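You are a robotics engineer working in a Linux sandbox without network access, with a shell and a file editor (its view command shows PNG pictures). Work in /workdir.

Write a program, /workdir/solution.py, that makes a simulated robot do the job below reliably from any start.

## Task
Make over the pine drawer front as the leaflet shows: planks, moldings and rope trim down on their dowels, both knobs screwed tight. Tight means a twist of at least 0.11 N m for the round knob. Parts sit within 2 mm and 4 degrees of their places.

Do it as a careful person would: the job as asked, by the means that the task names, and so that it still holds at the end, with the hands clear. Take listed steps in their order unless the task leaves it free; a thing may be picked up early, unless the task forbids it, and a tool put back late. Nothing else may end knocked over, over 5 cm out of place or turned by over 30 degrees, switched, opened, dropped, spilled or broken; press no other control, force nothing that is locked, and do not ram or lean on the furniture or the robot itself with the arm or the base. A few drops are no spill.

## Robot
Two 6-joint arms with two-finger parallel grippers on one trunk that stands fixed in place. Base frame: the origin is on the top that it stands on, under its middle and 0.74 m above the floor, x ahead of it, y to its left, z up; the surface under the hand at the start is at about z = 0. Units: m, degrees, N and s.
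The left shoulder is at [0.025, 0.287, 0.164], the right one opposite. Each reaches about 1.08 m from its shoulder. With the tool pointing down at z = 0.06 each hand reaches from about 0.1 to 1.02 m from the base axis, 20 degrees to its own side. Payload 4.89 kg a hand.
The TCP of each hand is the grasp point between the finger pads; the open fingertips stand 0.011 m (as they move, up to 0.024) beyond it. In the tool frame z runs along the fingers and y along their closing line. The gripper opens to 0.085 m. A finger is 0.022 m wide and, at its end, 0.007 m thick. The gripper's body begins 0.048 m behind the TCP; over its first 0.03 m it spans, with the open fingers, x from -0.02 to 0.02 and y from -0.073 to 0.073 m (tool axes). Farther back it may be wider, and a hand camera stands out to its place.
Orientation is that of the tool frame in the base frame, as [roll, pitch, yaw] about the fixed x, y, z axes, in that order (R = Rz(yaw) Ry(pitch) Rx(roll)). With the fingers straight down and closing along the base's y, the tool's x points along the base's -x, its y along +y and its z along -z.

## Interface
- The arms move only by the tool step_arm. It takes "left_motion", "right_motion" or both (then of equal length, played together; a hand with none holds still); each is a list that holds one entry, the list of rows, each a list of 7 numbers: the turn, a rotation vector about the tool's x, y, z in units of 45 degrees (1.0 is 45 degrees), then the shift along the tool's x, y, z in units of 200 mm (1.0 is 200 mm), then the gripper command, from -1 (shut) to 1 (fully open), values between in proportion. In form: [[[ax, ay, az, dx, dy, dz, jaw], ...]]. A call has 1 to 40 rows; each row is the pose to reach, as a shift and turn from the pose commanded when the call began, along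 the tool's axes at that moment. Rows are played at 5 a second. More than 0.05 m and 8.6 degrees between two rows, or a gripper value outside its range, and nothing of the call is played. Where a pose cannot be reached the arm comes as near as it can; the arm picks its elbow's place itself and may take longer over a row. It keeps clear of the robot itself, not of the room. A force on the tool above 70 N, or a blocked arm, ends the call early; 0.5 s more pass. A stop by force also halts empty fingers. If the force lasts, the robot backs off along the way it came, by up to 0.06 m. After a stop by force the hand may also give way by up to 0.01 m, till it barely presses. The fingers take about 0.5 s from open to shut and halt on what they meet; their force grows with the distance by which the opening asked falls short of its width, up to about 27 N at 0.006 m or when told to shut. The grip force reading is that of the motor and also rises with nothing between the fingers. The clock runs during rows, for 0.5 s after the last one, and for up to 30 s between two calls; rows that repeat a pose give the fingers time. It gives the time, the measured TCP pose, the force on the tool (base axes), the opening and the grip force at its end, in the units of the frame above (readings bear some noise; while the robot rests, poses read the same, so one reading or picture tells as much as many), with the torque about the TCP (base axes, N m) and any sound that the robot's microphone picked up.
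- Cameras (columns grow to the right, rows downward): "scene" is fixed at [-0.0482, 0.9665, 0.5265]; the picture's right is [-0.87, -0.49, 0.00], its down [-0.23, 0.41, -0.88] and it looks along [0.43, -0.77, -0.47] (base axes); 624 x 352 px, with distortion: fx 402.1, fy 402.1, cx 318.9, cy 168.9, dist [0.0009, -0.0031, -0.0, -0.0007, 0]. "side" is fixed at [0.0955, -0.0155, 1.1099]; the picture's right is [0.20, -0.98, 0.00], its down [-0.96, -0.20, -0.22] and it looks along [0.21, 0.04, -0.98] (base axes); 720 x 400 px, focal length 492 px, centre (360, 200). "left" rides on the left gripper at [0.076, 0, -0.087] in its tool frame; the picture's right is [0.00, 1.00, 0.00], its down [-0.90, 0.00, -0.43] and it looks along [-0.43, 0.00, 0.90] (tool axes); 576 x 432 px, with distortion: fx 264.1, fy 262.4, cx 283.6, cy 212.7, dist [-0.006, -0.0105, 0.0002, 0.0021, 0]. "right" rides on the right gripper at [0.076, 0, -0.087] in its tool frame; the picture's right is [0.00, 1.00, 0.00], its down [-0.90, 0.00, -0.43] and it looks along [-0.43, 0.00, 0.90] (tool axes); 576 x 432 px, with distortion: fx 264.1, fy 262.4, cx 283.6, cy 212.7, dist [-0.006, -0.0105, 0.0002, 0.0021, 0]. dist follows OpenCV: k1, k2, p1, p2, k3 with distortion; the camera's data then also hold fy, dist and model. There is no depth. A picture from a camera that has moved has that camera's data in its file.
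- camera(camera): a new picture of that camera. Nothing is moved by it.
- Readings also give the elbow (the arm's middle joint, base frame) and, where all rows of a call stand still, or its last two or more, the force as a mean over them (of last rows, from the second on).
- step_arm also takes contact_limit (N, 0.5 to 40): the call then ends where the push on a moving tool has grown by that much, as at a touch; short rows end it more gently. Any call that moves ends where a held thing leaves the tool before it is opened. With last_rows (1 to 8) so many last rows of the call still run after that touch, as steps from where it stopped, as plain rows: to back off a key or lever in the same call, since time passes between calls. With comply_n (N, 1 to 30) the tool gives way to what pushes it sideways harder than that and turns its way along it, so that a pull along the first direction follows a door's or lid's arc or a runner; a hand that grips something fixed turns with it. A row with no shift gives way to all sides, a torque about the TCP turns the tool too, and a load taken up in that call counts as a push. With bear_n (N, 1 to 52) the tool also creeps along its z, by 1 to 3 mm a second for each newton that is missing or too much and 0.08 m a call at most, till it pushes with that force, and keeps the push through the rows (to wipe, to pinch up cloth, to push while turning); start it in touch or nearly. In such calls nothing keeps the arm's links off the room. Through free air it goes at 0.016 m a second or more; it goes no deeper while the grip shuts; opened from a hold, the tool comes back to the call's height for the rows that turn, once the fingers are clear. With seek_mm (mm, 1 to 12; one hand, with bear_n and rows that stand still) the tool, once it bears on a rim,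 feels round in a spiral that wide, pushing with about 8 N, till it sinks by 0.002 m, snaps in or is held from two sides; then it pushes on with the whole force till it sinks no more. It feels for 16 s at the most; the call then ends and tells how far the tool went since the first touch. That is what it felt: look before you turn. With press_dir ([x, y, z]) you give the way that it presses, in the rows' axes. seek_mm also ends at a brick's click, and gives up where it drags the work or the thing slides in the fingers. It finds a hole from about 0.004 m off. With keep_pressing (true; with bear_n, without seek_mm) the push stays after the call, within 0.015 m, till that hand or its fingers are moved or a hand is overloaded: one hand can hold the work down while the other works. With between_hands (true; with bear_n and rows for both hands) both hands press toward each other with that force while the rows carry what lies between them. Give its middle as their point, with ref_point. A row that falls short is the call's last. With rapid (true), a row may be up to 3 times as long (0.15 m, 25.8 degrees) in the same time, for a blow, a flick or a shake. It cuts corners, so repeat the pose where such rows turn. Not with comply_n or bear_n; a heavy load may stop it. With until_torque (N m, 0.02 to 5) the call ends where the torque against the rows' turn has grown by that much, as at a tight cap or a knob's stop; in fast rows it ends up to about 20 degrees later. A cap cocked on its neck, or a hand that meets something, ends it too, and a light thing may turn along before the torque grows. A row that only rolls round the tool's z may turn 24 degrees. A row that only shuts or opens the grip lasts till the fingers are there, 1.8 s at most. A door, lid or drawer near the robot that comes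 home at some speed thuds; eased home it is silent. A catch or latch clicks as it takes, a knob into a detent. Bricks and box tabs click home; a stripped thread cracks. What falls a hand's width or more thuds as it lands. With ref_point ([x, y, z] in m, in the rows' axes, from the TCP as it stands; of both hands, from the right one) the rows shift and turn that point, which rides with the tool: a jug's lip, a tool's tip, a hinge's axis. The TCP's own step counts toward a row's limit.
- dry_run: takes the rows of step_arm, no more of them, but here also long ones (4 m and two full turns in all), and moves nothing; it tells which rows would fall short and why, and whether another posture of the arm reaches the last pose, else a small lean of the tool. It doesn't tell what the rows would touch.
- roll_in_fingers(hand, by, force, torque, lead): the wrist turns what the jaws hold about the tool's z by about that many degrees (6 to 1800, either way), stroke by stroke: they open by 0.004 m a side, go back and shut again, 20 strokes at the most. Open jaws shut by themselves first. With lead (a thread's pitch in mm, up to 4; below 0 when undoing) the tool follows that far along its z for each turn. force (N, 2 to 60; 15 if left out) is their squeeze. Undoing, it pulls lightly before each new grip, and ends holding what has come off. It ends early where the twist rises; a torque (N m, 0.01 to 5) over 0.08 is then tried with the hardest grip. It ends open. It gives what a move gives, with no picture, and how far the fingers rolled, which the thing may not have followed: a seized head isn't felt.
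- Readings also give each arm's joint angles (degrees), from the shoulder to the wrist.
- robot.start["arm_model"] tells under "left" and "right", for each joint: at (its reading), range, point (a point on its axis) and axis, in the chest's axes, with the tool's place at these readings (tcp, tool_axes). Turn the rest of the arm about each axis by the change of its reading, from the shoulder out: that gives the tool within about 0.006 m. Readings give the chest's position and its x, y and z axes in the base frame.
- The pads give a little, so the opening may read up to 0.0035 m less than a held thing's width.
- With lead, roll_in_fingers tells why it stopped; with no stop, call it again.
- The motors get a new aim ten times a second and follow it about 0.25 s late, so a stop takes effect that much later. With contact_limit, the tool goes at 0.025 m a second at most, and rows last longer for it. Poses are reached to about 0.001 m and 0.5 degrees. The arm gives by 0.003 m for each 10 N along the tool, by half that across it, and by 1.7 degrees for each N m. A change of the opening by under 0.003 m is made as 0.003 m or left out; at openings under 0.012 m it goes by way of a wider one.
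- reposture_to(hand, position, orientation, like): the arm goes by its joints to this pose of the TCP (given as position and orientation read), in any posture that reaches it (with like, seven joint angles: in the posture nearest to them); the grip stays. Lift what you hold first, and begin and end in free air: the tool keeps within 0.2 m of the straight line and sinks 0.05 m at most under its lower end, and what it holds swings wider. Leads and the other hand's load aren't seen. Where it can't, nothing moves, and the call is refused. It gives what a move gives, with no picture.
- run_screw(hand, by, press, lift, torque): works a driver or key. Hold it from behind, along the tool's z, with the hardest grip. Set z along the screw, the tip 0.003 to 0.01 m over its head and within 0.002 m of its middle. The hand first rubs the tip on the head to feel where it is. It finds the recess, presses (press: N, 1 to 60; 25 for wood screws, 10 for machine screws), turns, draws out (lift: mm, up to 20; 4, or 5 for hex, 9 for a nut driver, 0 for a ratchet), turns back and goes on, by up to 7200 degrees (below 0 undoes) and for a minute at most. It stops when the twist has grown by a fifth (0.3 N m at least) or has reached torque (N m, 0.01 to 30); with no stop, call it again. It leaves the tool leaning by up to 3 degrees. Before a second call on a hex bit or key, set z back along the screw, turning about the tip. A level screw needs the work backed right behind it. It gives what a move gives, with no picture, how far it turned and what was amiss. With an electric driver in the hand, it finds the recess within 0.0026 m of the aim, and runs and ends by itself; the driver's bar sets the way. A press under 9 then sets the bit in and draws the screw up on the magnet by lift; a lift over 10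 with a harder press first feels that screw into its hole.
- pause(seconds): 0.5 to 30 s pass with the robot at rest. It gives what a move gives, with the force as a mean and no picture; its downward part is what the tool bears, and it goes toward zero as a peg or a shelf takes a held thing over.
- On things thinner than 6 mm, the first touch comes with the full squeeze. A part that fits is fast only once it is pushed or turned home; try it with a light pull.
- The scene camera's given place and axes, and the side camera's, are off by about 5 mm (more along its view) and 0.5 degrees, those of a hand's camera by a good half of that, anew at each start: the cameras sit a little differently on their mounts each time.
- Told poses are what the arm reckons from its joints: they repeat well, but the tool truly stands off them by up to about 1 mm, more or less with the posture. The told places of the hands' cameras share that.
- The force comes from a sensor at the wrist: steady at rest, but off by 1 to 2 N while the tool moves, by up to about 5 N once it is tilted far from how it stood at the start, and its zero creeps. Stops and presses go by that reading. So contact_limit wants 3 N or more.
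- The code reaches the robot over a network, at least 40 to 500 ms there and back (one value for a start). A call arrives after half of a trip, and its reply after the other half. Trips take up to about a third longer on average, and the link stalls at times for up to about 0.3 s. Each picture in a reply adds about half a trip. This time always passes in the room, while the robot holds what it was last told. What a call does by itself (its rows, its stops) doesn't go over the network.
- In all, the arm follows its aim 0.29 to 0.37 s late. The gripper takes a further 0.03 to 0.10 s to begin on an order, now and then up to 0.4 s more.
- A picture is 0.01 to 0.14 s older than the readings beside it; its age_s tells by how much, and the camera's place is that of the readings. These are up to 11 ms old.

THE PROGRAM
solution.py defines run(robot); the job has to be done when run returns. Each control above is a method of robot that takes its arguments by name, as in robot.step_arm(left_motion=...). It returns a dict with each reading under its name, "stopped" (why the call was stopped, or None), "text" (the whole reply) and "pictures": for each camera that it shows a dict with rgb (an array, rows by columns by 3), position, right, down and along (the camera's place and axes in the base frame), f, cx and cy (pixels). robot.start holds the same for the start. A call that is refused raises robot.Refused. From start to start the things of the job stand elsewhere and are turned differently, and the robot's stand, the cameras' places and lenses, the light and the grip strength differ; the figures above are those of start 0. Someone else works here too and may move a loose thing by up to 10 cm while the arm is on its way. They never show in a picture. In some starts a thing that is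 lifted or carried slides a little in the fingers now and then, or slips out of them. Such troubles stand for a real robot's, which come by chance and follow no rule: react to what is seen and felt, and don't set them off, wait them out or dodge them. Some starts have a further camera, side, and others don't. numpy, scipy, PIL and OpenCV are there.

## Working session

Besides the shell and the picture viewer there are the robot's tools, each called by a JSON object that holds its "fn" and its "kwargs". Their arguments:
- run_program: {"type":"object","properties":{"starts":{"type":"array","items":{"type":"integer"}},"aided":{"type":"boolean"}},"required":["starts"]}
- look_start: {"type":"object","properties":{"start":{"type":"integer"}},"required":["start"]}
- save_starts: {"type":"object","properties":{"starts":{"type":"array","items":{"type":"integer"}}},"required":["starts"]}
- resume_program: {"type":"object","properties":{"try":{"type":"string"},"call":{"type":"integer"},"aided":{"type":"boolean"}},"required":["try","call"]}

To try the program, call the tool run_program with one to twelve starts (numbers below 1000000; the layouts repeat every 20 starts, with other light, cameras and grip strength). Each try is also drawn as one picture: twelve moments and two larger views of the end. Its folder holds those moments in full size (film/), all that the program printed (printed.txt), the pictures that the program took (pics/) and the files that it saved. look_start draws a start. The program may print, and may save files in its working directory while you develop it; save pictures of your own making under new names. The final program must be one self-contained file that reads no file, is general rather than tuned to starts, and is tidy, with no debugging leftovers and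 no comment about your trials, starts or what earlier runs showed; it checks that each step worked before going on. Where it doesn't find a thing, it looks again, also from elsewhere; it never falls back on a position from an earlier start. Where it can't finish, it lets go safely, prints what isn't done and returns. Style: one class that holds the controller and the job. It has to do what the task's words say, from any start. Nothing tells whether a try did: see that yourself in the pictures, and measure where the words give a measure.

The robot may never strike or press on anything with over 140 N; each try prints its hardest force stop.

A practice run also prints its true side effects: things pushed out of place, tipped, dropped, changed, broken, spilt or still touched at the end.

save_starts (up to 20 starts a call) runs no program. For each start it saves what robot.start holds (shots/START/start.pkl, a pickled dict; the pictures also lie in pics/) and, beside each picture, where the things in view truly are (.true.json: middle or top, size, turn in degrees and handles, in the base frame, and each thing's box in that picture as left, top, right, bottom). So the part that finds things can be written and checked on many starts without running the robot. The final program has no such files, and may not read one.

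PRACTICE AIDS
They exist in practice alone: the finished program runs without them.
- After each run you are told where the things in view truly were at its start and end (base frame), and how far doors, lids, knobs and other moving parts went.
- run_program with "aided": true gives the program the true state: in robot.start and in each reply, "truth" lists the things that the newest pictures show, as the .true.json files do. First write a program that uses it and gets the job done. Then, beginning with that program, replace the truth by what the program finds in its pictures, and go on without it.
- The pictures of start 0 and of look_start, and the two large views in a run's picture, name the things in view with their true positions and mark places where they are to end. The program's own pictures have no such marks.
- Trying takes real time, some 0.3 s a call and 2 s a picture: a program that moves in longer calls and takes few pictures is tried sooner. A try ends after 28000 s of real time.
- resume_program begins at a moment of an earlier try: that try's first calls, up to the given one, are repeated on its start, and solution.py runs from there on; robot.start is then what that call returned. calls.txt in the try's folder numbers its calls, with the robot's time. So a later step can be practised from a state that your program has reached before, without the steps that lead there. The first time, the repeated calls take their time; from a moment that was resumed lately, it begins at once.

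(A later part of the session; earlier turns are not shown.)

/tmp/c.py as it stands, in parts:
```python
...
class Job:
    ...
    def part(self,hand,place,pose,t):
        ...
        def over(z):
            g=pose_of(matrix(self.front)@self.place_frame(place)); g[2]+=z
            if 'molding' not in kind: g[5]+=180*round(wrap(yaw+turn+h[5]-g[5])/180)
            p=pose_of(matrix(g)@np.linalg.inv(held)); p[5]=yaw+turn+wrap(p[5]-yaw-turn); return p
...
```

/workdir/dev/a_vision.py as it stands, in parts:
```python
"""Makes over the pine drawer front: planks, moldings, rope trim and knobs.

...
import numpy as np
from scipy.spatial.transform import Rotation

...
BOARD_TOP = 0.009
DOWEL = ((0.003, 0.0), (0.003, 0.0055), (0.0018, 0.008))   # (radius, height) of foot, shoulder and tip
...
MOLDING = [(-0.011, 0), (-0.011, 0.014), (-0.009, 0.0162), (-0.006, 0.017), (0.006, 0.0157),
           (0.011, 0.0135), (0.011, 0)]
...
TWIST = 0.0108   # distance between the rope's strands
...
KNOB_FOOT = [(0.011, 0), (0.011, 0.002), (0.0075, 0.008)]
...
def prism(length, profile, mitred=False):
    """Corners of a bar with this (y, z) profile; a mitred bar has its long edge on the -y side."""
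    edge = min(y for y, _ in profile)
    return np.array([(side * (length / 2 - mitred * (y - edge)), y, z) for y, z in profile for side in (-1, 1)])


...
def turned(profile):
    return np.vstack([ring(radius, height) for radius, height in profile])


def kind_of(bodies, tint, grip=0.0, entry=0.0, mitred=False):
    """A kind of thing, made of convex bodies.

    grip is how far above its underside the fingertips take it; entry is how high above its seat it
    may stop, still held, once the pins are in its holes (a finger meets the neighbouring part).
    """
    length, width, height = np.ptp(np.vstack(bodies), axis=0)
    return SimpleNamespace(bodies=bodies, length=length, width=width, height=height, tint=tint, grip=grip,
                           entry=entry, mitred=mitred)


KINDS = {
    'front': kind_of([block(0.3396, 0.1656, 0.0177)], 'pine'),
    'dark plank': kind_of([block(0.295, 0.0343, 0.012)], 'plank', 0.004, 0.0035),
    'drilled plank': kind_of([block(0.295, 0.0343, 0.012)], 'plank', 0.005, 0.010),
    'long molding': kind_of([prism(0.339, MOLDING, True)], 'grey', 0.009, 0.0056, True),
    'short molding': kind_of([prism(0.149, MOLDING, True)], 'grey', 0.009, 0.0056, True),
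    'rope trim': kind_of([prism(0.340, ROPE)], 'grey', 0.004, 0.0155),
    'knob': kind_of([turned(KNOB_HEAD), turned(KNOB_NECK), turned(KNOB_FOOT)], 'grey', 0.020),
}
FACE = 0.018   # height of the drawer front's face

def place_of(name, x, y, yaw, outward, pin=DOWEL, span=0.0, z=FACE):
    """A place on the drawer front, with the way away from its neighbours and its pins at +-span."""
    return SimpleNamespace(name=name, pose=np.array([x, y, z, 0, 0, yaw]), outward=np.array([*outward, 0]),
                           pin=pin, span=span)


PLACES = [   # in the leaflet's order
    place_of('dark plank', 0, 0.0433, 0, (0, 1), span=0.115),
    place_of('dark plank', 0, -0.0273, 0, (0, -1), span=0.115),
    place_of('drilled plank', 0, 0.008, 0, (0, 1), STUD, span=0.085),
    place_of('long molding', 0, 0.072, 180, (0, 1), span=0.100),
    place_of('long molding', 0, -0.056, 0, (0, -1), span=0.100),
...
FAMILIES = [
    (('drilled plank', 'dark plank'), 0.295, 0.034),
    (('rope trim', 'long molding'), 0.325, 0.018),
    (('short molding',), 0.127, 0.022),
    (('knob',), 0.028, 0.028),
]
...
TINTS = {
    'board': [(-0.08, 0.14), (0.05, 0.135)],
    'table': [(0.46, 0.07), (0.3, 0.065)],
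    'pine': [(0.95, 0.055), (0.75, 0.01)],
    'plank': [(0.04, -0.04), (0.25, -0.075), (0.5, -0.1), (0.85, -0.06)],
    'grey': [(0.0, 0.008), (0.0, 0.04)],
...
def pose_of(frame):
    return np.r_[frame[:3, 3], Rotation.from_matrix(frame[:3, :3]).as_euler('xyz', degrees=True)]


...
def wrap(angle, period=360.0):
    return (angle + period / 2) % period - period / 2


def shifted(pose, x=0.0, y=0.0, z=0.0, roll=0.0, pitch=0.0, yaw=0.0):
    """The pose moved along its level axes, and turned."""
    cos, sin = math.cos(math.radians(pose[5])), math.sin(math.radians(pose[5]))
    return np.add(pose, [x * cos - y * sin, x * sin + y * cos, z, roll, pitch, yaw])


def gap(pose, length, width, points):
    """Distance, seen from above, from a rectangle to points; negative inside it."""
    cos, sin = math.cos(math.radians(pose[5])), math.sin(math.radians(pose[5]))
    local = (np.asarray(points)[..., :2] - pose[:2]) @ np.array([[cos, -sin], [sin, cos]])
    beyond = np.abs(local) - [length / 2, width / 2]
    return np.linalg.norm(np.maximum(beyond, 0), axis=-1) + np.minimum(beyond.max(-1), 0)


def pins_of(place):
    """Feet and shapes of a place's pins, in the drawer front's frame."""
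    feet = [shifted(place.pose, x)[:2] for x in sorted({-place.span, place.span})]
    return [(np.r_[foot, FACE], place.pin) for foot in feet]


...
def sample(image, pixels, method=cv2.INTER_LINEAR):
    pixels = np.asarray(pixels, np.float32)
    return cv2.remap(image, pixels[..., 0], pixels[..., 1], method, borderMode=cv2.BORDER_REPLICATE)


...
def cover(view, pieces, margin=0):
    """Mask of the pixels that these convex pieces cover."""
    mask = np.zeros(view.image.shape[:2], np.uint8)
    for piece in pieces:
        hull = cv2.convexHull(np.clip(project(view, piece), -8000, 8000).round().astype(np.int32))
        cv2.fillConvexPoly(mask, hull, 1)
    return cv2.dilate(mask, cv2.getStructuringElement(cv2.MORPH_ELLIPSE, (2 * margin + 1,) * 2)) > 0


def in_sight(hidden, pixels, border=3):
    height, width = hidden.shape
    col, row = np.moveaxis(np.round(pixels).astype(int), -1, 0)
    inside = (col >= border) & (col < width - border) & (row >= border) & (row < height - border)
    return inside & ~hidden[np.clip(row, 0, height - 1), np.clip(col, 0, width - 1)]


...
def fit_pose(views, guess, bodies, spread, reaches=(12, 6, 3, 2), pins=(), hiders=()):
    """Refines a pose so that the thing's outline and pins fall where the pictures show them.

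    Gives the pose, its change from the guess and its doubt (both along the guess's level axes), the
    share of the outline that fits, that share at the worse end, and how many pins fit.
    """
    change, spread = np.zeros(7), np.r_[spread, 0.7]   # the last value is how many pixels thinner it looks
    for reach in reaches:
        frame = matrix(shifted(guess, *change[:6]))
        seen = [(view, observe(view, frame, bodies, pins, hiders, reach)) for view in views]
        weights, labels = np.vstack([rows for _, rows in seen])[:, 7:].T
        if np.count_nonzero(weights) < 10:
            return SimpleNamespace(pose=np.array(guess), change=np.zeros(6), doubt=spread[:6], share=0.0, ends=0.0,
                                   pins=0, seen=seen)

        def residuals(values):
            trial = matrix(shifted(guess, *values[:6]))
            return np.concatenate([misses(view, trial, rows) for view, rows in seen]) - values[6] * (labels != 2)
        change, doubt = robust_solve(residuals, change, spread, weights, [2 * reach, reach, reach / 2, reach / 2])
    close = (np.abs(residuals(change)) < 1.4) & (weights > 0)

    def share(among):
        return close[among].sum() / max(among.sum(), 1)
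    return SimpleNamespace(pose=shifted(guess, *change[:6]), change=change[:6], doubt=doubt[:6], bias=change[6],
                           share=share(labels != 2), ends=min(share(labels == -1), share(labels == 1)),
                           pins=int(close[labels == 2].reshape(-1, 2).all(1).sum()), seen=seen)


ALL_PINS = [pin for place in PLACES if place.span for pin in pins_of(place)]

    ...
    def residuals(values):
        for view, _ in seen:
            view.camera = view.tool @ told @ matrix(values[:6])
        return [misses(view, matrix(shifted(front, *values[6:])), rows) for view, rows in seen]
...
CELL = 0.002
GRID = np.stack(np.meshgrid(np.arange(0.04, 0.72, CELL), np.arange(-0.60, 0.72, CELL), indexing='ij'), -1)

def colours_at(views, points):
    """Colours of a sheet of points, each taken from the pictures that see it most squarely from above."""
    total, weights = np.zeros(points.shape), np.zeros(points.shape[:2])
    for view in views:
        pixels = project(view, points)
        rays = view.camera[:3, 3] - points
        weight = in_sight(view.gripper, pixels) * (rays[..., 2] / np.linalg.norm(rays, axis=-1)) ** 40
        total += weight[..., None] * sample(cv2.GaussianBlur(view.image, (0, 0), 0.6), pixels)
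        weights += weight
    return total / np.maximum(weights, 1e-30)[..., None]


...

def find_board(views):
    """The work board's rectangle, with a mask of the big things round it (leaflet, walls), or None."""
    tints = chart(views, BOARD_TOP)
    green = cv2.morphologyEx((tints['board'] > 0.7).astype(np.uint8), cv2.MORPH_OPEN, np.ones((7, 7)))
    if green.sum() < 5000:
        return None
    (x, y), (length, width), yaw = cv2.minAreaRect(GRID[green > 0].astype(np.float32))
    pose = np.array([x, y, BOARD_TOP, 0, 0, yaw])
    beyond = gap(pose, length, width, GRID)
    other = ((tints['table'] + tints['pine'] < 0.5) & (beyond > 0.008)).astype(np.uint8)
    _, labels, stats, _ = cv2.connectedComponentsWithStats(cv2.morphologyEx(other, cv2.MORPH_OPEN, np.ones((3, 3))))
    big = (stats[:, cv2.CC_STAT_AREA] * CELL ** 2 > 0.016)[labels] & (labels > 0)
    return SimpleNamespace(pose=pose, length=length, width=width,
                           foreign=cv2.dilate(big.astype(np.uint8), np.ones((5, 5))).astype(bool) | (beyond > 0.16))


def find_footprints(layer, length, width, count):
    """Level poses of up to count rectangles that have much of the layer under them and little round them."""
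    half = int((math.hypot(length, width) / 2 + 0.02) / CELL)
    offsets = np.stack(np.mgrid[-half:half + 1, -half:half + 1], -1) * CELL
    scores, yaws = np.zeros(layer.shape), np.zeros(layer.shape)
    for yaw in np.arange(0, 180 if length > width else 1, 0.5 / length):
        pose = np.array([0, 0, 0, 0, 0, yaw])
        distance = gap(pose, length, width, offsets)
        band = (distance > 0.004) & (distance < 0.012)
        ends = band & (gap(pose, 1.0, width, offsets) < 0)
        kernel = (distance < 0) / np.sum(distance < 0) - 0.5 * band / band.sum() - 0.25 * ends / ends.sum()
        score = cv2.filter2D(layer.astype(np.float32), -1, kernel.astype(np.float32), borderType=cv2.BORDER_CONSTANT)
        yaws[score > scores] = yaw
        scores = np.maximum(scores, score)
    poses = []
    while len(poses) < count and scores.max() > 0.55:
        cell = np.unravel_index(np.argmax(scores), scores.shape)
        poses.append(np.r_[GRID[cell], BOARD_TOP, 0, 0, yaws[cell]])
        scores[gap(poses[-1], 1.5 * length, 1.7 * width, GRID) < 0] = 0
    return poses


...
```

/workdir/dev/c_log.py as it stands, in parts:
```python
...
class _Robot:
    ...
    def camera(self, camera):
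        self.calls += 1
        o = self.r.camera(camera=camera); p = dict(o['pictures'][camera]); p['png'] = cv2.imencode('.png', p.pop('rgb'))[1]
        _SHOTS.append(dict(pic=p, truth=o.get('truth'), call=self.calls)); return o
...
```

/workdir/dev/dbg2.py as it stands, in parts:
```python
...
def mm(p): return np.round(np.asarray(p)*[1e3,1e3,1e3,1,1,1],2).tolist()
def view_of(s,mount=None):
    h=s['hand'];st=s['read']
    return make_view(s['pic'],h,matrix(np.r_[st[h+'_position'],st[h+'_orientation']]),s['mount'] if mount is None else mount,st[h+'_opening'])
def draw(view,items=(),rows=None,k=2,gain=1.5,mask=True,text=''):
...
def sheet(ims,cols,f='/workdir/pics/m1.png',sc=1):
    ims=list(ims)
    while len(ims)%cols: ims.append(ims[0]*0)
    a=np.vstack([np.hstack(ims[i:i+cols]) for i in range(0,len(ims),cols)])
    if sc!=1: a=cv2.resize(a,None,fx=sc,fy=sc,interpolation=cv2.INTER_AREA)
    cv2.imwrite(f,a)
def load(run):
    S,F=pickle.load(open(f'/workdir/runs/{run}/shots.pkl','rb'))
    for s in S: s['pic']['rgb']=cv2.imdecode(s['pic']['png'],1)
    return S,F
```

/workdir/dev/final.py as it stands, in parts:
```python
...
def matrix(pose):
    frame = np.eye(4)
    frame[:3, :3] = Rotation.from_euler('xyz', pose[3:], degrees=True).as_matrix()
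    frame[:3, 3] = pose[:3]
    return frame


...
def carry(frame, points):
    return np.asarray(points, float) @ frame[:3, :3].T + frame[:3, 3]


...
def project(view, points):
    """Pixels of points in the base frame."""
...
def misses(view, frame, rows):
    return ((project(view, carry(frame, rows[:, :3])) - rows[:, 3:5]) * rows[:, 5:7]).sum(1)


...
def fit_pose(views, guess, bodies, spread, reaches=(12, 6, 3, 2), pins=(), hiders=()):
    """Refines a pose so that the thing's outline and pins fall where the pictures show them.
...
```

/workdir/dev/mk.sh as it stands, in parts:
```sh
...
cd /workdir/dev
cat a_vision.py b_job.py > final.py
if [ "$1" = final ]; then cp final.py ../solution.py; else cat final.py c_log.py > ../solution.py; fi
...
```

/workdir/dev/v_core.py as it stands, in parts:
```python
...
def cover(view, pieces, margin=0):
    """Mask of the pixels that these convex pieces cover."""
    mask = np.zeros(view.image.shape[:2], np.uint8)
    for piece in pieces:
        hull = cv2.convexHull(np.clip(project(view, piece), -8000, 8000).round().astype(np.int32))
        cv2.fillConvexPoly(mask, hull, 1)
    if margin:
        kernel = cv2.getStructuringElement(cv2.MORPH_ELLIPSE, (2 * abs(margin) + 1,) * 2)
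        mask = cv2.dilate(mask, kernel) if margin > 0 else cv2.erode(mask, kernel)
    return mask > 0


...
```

View /workdir/pics/m1.png

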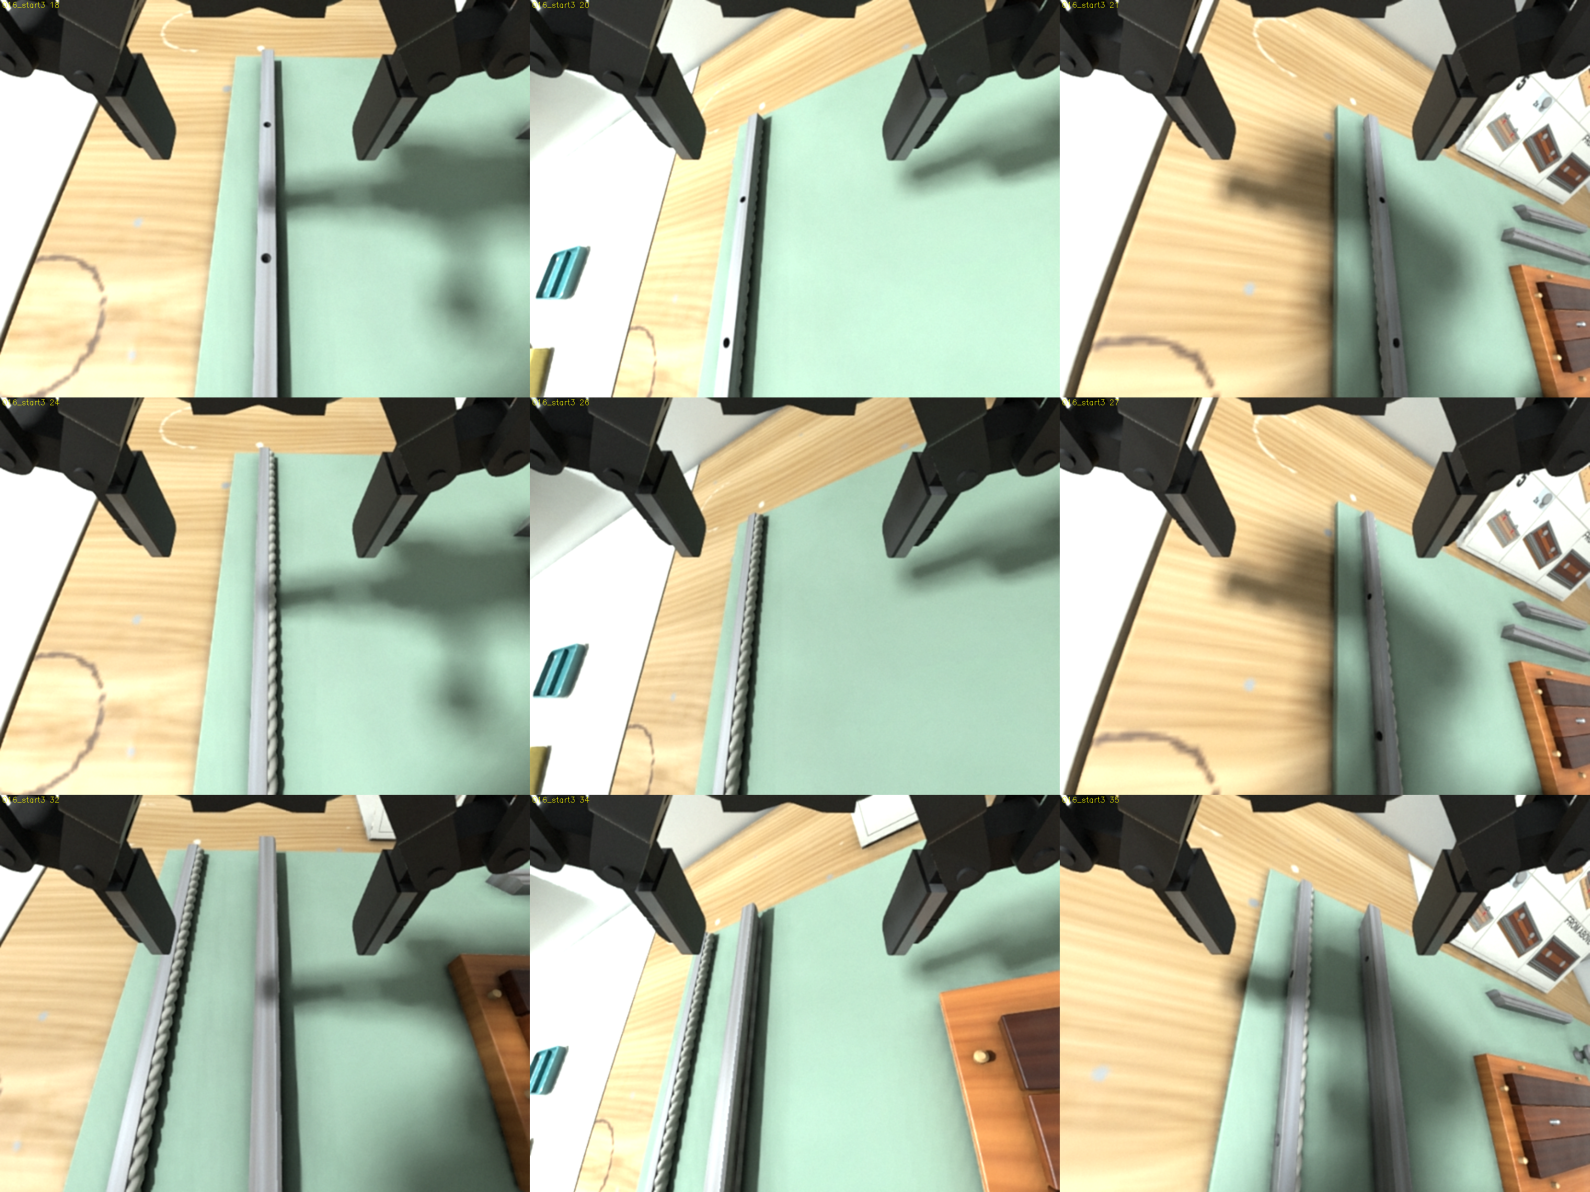

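```bash
cd /workdir/dev; cat > t20.py <<'E'
from dbg2 import *
ims=[]
for run in ('012_start3','012_start6'):
    S,F=load(run)
    fs=[f for f in F if len(f['bodies'])==1 and abs(np.ptp(f['bodies'][0][:,0])-0.149)<1e-4 and len(f['views'])==1]
    for f in fs[:4:2]:
        v=view_of(S[f['views'][0]])
        ends=[project(v,carry(matrix(f['pose']),[s*0.064,0,0.008])) for s in(-1,1)]
        e=max(ends,key=lambda p:-p[1]); print(run,f['views'],ends)
        im=draw(v,[(f['bodies'],f['pose'])],k=6,gain=1.6,mask=False); im=cv2.rotate(im,cv2.ROTATE_180)
        x,y=(e*6).astype(int); im=cv2.copyMakeBorder(im,400,400,400,400,0)[y+400-330:y+400+330,x+400-330:x+400+330]
        ims.append(cv2.rotate(im,cv2.ROTATE_180))
sheet(ims,2,sc=0.9)
E
python3 t20.py
```

```text
012_start3 [51] [array([284.4462, 119.4325]), array([285.2923, 347.6843])]
012_start3 [57] [array([284.315 , 346.3509]), array([286.3704, 118.6666])]
012_start6 [51] [array([280.7196, 337.1269]), array([279.5432, 119.7967])]
012_start6 [57] [array([277.92  , 119.1088]), array([279.9724, 337.3722])]
```

View /workdir/pics/m1.png

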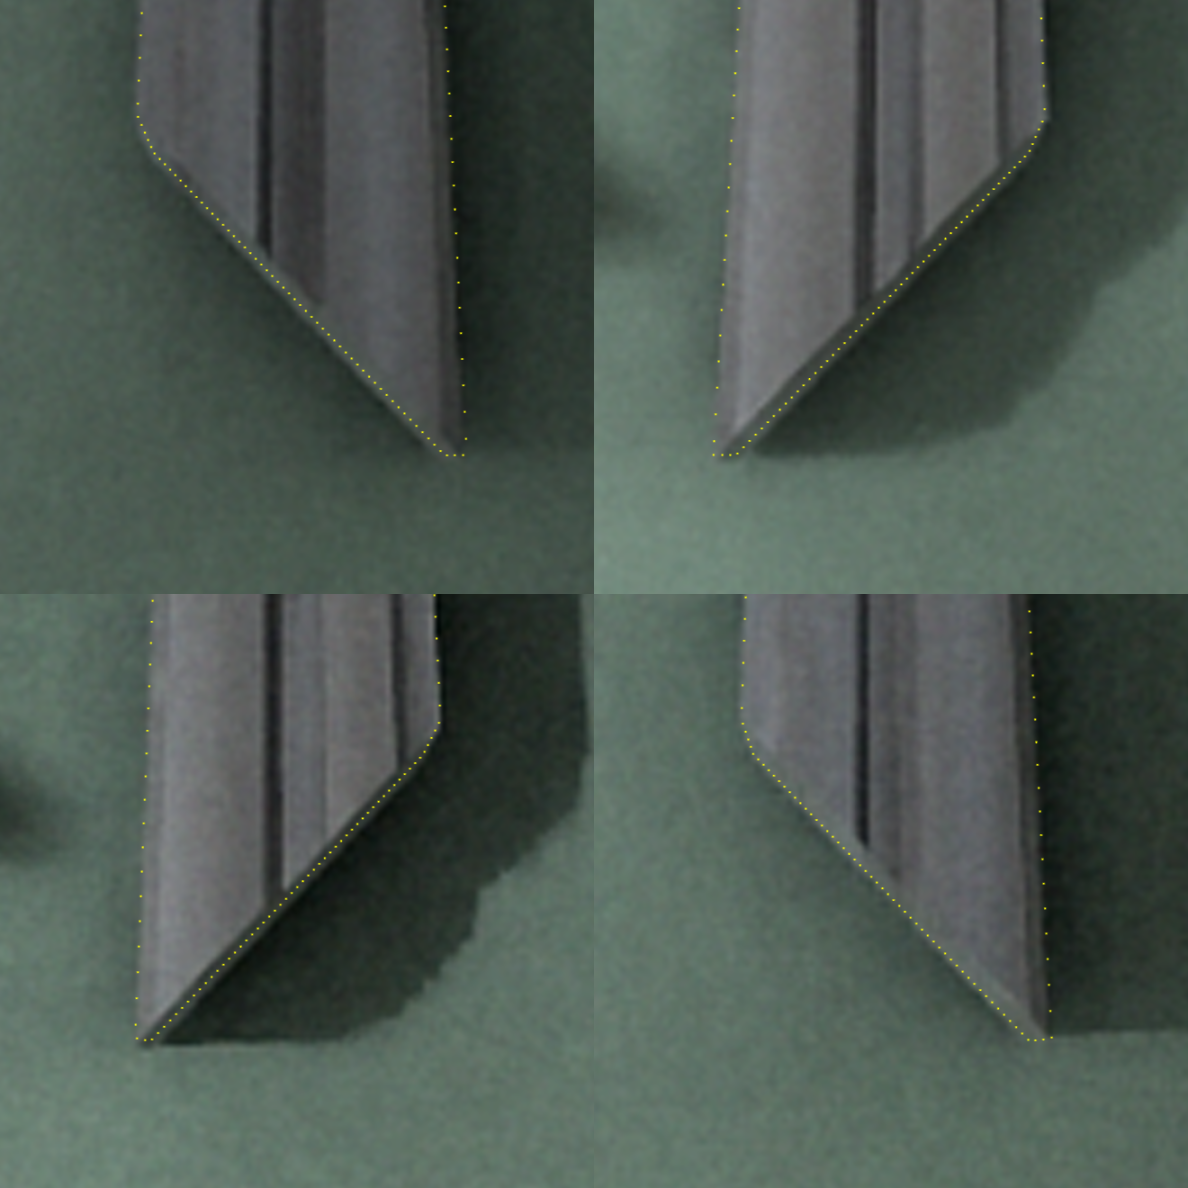

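```bash
cd /workdir/dev; cat > t21.py <<'E'
from dbg2 import *
import sys
for run in ('012_start3','012_start6'):
    S,F=load(run)
    for f in F:
        L=np.ptp(f['bodies'][0][:,0])
        if len(f['bodies'])==1 and (abs(L-0.149)<1e-4 or abs(L-0.339)<1e-4) and len(f['views'])==2:
            vs=[view_of(S[i]) for i in f['views']]
            fit=fit_pose(vs,f['guess'],f['bodies'],f['spread'],*f['a'],**f['k'])
            if fit.ends<0.5: continue
            out=[]
            for v,rows in fit.seen:
                m=misses(v,matrix(fit.pose),rows)
                for lab,sel in (('out',(rows[:,8]==0)&(rows[:,1]<0)),('in',(rows[:,8]==0)&(rows[:,1]>0)),('e-',rows[:,8]==-1),('e+',rows[:,8]==1)):
                    if sel.sum()>3:
                        ok=sel&(rows[:,7]>0)
                        out.append('%s z%.0f n%d f%.1f m%.1f'%(lab,1e3*np.median(rows[sel,2]),sel.sum(),ok.sum()/sel.sum(),np.median(m[ok]) if ok.any() else 9))
                out.append('|')
            print('%.2f'%fit.share,' '.join(out))
E
python3 t21.py; grep -B0 -A0 'pins [0-9]* bias -[12]' ../runs/012_start6/log.txt | cut -c1-200
```

```text
0.86 out z14 n113 f1.0 m0.2 in z0 n99 f1.0 m-1.0 e- z5 n7 f1.0 m0.0 e+ z0 n43 f1.0 m0.6 | out z0 n99 f1.0 m0.4 in z14 n72 f1.0 m0.4 e- z16 n39 f1.0 m0.3 |
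0.84 out z0 n116 f1.0 m-1.4 in z14 n102 f1.0 m-0.4 e- z16 n42 f0.9 m-0.5 | out z14 n94 f1.0 m0.0 in z0 n77 f1.0 m1.4 e+ z0 n36 f1.0 m-0.5 |
0.74 out z0 n70 f0.9 m1.6 in z14 n52 f1.0 m-0.1 e- z16 n42 f1.0 m0.2 e+ z16 n34 f1.0 m-1.1 | out z14 n55 f1.0 m-0.1 in z0 n35 f1.0 m1.5 e+ z0 n36 f1.0 m0.6 |
0.91 out z14 n74 f1.0 m-0.2 in z0 n48 f1.0 m1.0 e- z16 n30 f1.0 m-0.1 e+ z0 n41 f1.0 m-0.4 | out z0 n52 f1.0 m0.1 in z14 n37 f1.0 m-0.2 e- z16 n39 f1.0 m-0.1 |
0.77 out z0 n102 f1.0 m-1.7 in z14 n89 f1.0 m0.3 e- z16 n40 f0.9 m-0.1 | out z14 n95 f1.0 m0.5 in z0 n78 f1.0 m1.3 e+ z0 n35 f1.0 m-0.2 |
0.95 out z14 n98 f1.0 m0.2 in z0 n90 f1.0 m0.2 e+ z0 n40 f1.0 m0.0 | out z0 n101 f1.0 m0.4 in z14 n73 f1.0 m0.5 e- z16 n38 f1.0 m0.2 |
0.93 out z14 n72 f1.0 m-0.3 in z0 n46 f1.0 m0.5 e- z16 n30 f1.0 m0.1 e+ z0 n40 f0.9 m0.0 | out z0 n50 f1.0 m0.2 in z14 n37 f0.9 m-0.3 e- z16 n37 f1.0 m-0.1 |
0.86 out z0 n69 f0.9 m0.2 in z14 n51 f1.0 m0.3 e- z16 n41 f1.0 m0.2 e+ z16 n32 f1.0 m-0.5 | out z14 n52 f1.0 m0.6 in z0 n33 f1.0 m0.8 e+ z0 n35 f1.0 m0.4 |
[362]   fit [47] chg [-0.21, 0.52, 0.0, 0.0, 0.0, -0.02] doubt [0.06, 0.1, 0.0] share 1.00 ends 0.00 pins 2 bias -1.22
--
[488]   fit [60] chg [-0.18, 0.13, 0.0, 0.0, 0.0, -0.06] doubt [0.09, 0.06, 0.0] share 0.99 ends 0.00 pins 2 bias -1.23
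--
[511]   fit [65] chg [0.11, 0.91, 0.0, 0.0, 0.0, 0.06] doubt [0.07, 0.11, 0.0] share 0.85 ends 0.00 pins 0 bias -1.73
--
[539]   fit [66] chg [-0.01, -0.99, 0.0, 0.0, 0.0, 0.02] doubt [0.13, 0.23, 0.0] share 0.85 ends 0.00 pins 1 bias -1.24
```

```bash
cd /workdir/dev; cp a_vision.py a_vision_v1.py; cp b_job.py b_job_v1.py; python3 - <<'E'
a=open('a_vision.py').read()
def rep(s,o,n):
    assert s.count(o)==1,(s.count(o),o); return s.replace(o,n)
a=rep(a,"from scipy.spatial.transform import Rotation","from scipy.optimize import differential_evolution\nfrom scipy.spatial.transform import Rotation")
a=rep(a,'''def gap(pose,''','''def backed(pose, distance):
    """The pose moved along its own z."""
    return np.r_[carry(matrix(pose), [0, 0, distance]), pose[3:]]


def at_height(pose, z):
    return np.r_[pose[:2], z, pose[3:]]


def bodies_at(kind, pose):
    frame = matrix(pose)
    return [carry(frame, body) for body in kind.bodies]


def gap(pose,''')
a=rep(a,"close = (np.abs(residuals(change)) < 1.4) & (weights > 0)","close = (np.abs(residuals(change)) < 1.8) & (weights > 0)")
a=rep(a,"    return cv2.dilate(mask, cv2.getStructuringElement(cv2.MORPH_ELLIPSE, (2 * margin + 1,) * 2)) > 0",
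"    if margin:\n        mask = cv2.dilate(mask, cv2.getStructuringElement(cv2.MORPH_ELLIPSE, (2 * margin + 1,) * 2))\n    return mask.view(bool)")
i=a.index("def colours_at(")
a=a[:i]+'''def tints_in(view, known=(), trust=0.0):
    """How likely each pixel shows each tint; at most trust where a known (tint, body) accounts for it."""
    red, green, blue = np.moveaxis(np.log(cv2.GaussianBlur(view.image, (0, 0), 0.8) + 3), -1, 0)
    misfit = np.dstack([np.min([((red - blue - warm) / 0.13) ** 2 + ((green - (red + blue) / 2 - lush) / 0.022) ** 2
                                for warm, lush in samples], 0) for samples in TINTS.values()])
    odds = np.exp((misfit.min(2, keepdims=True) - misfit) / 2)
    odds /= odds.sum(2, keepdims=True)
    for index, tint in enumerate(TINTS):
        explained = cover(view, [body for its_tint, body in known if its_tint == tint], 2)
        odds[explained, index] = np.minimum(odds[explained, index], trust)
    return odds


def blend(views, images, points, normal=(0, 0, 1)):
    """What the views' images show on a sheet of points, mostly from those that face it squarely; 0 if none does."""
    total, weights = 0, 0
    for view, image in zip(views, images):
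        pixels = project(view, points)
        rays = view.camera[:3, 3] - points
        weight = in_sight(view.gripper, pixels) * np.maximum(rays @ normal / np.linalg.norm(rays, axis=-1), 0) ** 40
        total, weights = total + weight[..., None] * sample(image, pixels), weights + weight
    return total / np.maximum(weights, 1e-20)[..., None]


def chart(views, height, known=()):
    """For each tint, how likely each cell of the grid shows it at this height."""
    points = np.dstack([GRID, np.full(GRID.shape[:2], height)])
    layers = blend(views, [tints_in(view, known, 0.25) for view in views], points).astype(np.float32)
    return dict(zip(TINTS, np.moveaxis(layers, -1, 0)))


'''+a[a.index("def find_board("):a.index("def find_footprints(")]+'''def find_footprints(layers, length, width, count):
    """Up to count level rectangles (score, pose) with much of a layer under them and little round them.

    layers holds a layer for each height that the rectangles may lie at.
    """
    half = int((math.hypot(length, width) / 2 + 0.02) / CELL)
    offsets = np.stack(np.mgrid[-half:half + 1, -half:half + 1], -1) * CELL
    scores, heights, yaws = np.zeros((3, *GRID.shape[:2]))
    for yaw in np.arange(0, 180 if length > width else 1, 0.5 / length):
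        pose = np.array([0, 0, 0, 0, 0, yaw])
        distance = gap(pose, length, width, offsets)
        band = (distance > 0.004) & (distance < 0.012)
        ends = band & (gap(pose, 1.0, width, offsets) < 0)
        kernel = np.float32((distance < 0) / np.sum(distance < 0) - 0.5 * band / band.sum() - 0.25 * ends / ends.sum())
        for height, layer in layers.items():
            score = cv2.filter2D(np.float32(layer), -1, kernel, borderType=cv2.BORDER_CONSTANT)
            yaws[score > scores], heights[score > scores] = yaw, height
            scores = np.maximum(scores, score)
    found = []
    while len(found) < count and scores.max() > 0.27:
        cell = np.unravel_index(np.argmax(scores), scores.shape)
        pose = np.r_[GRID[cell], heights[cell], 0, 0, yaws[cell]]
        found.append((scores[cell], pose))
        scores[(gap(pose, 1.9 * length, 1.7 * width, GRID) < 0) & (np.abs(wrap(yaws - pose[5], 180)) < 20)] = 0
    return found


def find_room(bare, board, kind, near):
    """The level pose, close to near, that leaves a thing of this kind the most bare board round it."""
    clearance = CELL * cv2.distanceTransform(np.uint8(bare), cv2.DIST_L2, 5)
    clearance[gap(board.pose, board.length, board.width, GRID) > 0] = -1
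    shape = np.ones((round(0.95 * kind.length / CELL), round((kind.width + 0.03) / CELL)), np.uint8)
    spots = []
    for yaw in (0, 90):
        room = np.minimum(cv2.erode(clearance, shape.T if yaw else shape), 0.02)
        score = room - 0.015 * np.linalg.norm(GRID - near[:2], axis=2)
        cell = np.unravel_index(np.argmax(score), score.shape)
        spots.append((score[cell], [*GRID[cell], BOARD_TOP, 0, 0, yaw]))
    return np.array(max(spots)[1])


# ---------------------------------------------------------------- telling what a part is and how it lies

def ripple_on(views, pose, kind):
    """Small light and dark spots along the middle of a bar's top, and how far along it each column lies."""
    along, across = np.arange(-0.145, 0.145, 0.001), np.arange(-0.004, 0.0041, 0.001)
    sheet = np.dstack([*np.meshgrid(along, across), np.full((len(across), len(along)), kind.height - 0.0005)])
    frame = matrix(pose)
    shade = blend(views, [view.image for view in views], carry(frame, sheet), frame[:3, 2]).sum(2)
    seen = cv2.erode(np.uint8(shade > 0), np.ones((9, 27)))
    shade = np.log(shade + 10)
    return seen * (cv2.GaussianBlur(shade, (0, 0), 1.0) - cv2.blur(shade, (25, 1))), along


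def holes_on(views, pose, kind):
    """How clearly a bar's top shows holes where this kind has them (1: just so)."""
    ripple, along = ripple_on(views, pose, kind)
    return np.mean([np.abs(ripple[:, np.abs(along - x) < 0.007]).max() for x in (-kind.span, kind.span)]) / 0.3


def twist_on(views, pose, kind):
    """How clearly a bar's top shows the rope's twist (1: just so)."""
    ripple, along = ripple_on(views, pose, kind)
    waves = np.hypot(*[cv2.blur(ripple * wave(2 * np.pi * along / TWIST), (43, 1)) for wave in (np.cos, np.sin)])
    return np.median(waves, 1).max() / 0.012


def name_of(views, pose, names):
    """Which kind of its family an upright bar is."""
    mark = twist_on if names[0] == 'rope trim' else holes_on
    return names[0] if len(names) == 1 or mark(views, pose, KINDS[names[0]]) > 1 else names[1]


def overturned(pose, kind):
    """The pose of a bar that fills the same space with its top and underside changed over."""
    return pose_of(matrix(pose) @ matrix([0, 0, kind.height, 0, 180, 0]))


def search_pose(views, guess, kind, known):
    """The pose near the guess, turned any way, whose silhouettes hold the most of the kind's tint.

    Gives by how many pixels that outweighs the rest, and the pose.
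    """
    layers = [(tints_in(view, known, 0.45)[..., list(TINTS).index(kind.tint)] - 0.47) * ~view.gripper for view in views]

    def pose_at(values):
        return backed(shifted(at_height(guess, 0), *values), -kind.height / 2)

    def cost(values):
        bodies = bodies_at(kind, pose_at(values))
        return -sum(layer[cover(view, bodies)].sum() for view, layer in zip(views, layers))
    roll, pitch, yaw = (180, 18, 8) if kind.span else (1, 180, 90)
    bounds = [(-0.01 - kind.length / 5, 0.01 + kind.length / 5), (-0.02, 0.02), (0.005, 0.07),
              (-roll, roll), (-pitch, pitch), (-yaw, yaw)]
    best = min((differential_evolution(cost, bounds, popsize=7, maxiter=70, tol=0.002, seed=seed, polish=False)
                for seed in range(2)), key=lambda result: result.fun)
    return -best.fun, pose_at(best.x)
'''
# kinds carry the span of their holes
a=rep(a,"def kind_of(bodies, tint, grip=0.0, entry=0.0, mitred=False):","def kind_of(bodies, tint, span=0.0, grip=0.0, entry=0.0, mitred=False):")
a=rep(a,"""    grip is how far above its underside the fingertips take it; entry is how high above its seat it
    may stop, still held, once the pins are in its holes (a finger meets the neighbouring part).""",
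"""    Its holes lie at +-span. grip is how far above its underside the fingertips take it; entry is how
    high above its seat it may stop, still held, as a finger meets the neighbouring part.""")
a=rep(a,"""tint=tint, grip=grip,
                           entry=entry, mitred=mitred)""","""tint=tint, span=span,
                           grip=grip, entry=entry, mitred=mitred)""")
a=rep(a,"'plank', 0.004, 0.0035)","'plank', 0.115, 0.004, 0.0035)")
a=rep(a,"'plank', 0.005, 0.010)","'plank', 0.085, 0.005, 0.010)")
a=rep(a,"prism(0.339, MOLDING, True)], 'grey', ","prism(0.339, MOLDING, True)], 'grey', 0.100, ")
a=rep(a,"prism(0.149, MOLDING, True)], 'grey', ","prism(0.149, MOLDING, True)], 'grey', 0.035, ")
a=rep(a,"'grey', 0.004, 0.0155)","'grey', 0.060, 0.004, 0.0155)")
a=rep(a,"turned(KNOB_FOOT)], 'grey', 0.020)","turned(KNOB_FOOT)], 'grey', grip=0.020)")
a=rep(a,'''def place_of(name, x, y, yaw, outward, pin=DOWEL, span=0.0, z=FACE):
    """A place on the drawer front, with the way away from its neighbours and its pins at +-span."""
    return SimpleNamespace(name=name, pose=np.array([x, y, z, 0, 0, yaw]), outward=np.array([*outward, 0]),
                           pin=pin, span=span)''','''def place_of(name, x, y, yaw, outward, pin=DOWEL, z=FACE):
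    """A place on the drawer front, with the way away from its neighbours and the shape of its pins."""
    return SimpleNamespace(name=name, kind=KINDS[name], pose=np.array([x, y, z, 0, 0, yaw]),
                           outward=np.array([*outward, 0]), pin=pin)''')
import re
a=re.sub(r", span=0\.\d+\),", "),", a)
a=rep(a,"""    feet = [shifted(place.pose, x)[:2] for x in sorted({-place.span, place.span})]
    return [(np.r_[foot, FACE], place.pin) for foot in feet]""","""    return [(shifted(place.pose, x)[:3], place.pin) for x in (-place.kind.span, place.kind.span)]""")
a=rep(a,"for place in PLACES if place.span for pin","for place in PLACES if place.kind.span for pin")
open('a_vision.py','w').write(a)
E
cat > t22.py <<'E'
from dbg2 import *
import time
def tr(S,i,name,near):
    c=[t for k in range(i,i+4) if k<len(S) for t in S[k]['truth'] if t['name']==name]
    return min(c,key=lambda t:np.hypot(*np.subtract(t['centre'][:2],near[:2])))
def known_of(s): return [(p.kind.tint,b) for p in PLACES[:s['seated']] for b in bodies_at(p.kind,pose_of(matrix(s['front'])@matrix(p.pose)))]
ims=[]
for run,idx,name,names,g in (('016_start3',range(12,16),'rope trim',FAMILIES[1][0],[.38,.425,0,0,0,2]),('016_start3',range(18,22),'rope trim',FAMILIES[1][0],[.38,.425,0,0,0,2]),('016_start3',range(24,28),'rope trim',FAMILIES[1][0],[.38,.425,0,0,0,2]),('016_start3',range(32,36),'long molding',FAMILIES[1][0],[.36,.352,0,0,0,2]),
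    ('012_start1',[58,59,52,55],'drilled plank',FAMILIES[0][0][:1],[.394,.15,0,0,0,88]),('012_start4',[30,31,32,35,36],'dark plank',FAMILIES[0][0][1:],[.37,.08,0,0,0,88])):
    S,F=load(run); vs=[view_of(S[i]) for i in idx]; known=known_of(S[idx[0]])
    t=tr(S,idx[0],name,g); print(run,idx,t['centre'],t['yaw'],t['tilt'])
    for n in names:
        t0=time.time(); k=KINDS[n]; sc,p=search_pose(vs,np.array(g,float),k,known)
        area=sum((cover(v,bodies_at(k,p))&~v.gripper).sum() for v in vs)
        print('  ',n,'%.0f %.2f'%(sc,sc/area),mm(backed(p,k.height/2)),'holes top %.1f under %.1f'%(holes_on(vs,p,k),holes_on(vs,overturned(p,k),k)),'%.1fs'%(time.time()-t0))
        if n==name: ims.append(draw(vs[-1],[(k.bodies,p)],mask=False,gain=1.1))
sheet(ims,3,sc=0.46)
E
python3 t22.py
```

```text
016_start3 range(12, 16) [0.375, 0.428, 0.016] 0.0 90
   rope trim 11389 0.40 [374.58, 428.24, 18.32, 94.09, 0.54, -0.24] holes top 1.0 under 4.4 3.3s
   long molding 8905 0.27 [384.08, 428.11, 12.68, 93.11, -0.58, -0.38] holes top 0.3 under 0.1 3.4s
016_start3 range(18, 22) [0.373, 0.428, 0.017] 180.0 180
   rope trim 10361 0.38 [370.07, 427.95, 23.22, 4.11, 0.39, 0.01] holes top 3.9 under 0.0 3.0s
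   long molding 7394 0.22 [373.79, 427.64, 15.96, -91.49, 0.68, -0.13] holes top 0.1 under 0.3 3.4s
016_start3 range(24, 28) [0.375, 0.429, 0.016] 0.0 90
   rope trim 11491 0.40 [374.22, 428.45, 18.34, 94.22, 0.58, -0.15] holes top 0.9 under 4.6 3.5s
   long molding 8975 0.27 [372.52, 428.62, 14.1, -90.83, 0.69, -0.26] holes top 0.1 under 0.4 3.5s
016_start3 range(32, 36) [0.376, 0.348, 0.02] -180.0 90
   rope trim 14075 0.44 [374.44, 347.22, 27.18, 78.05, 0.72, 0.24] holes top 0.5 under 0.2 2.6s
   long molding 15114 0.40 [376.82, 349.7, 22.12, -78.81, 0.31, 0.15] holes top 2.7 under 0.3 2.6s
012_start1 [58, 59, 52, 55] [0.395, 0.151, 0.025] -93.0 41
   drilled plank 12396 0.36 [395.51, 151.6, 22.67, 46.42, -0.63, 87.07] holes top 4.0 under 0.0 2.5s
012_start4 [30, 31, 32, 35, 36] [0.368, 0.091, 0.045] -91.0 0
   dark plank 2029 0.06 [367.15, 88.31, 53.34, 45.57, 1.49, 89.25] holes top 0.2 under 0.0 3.9s
```

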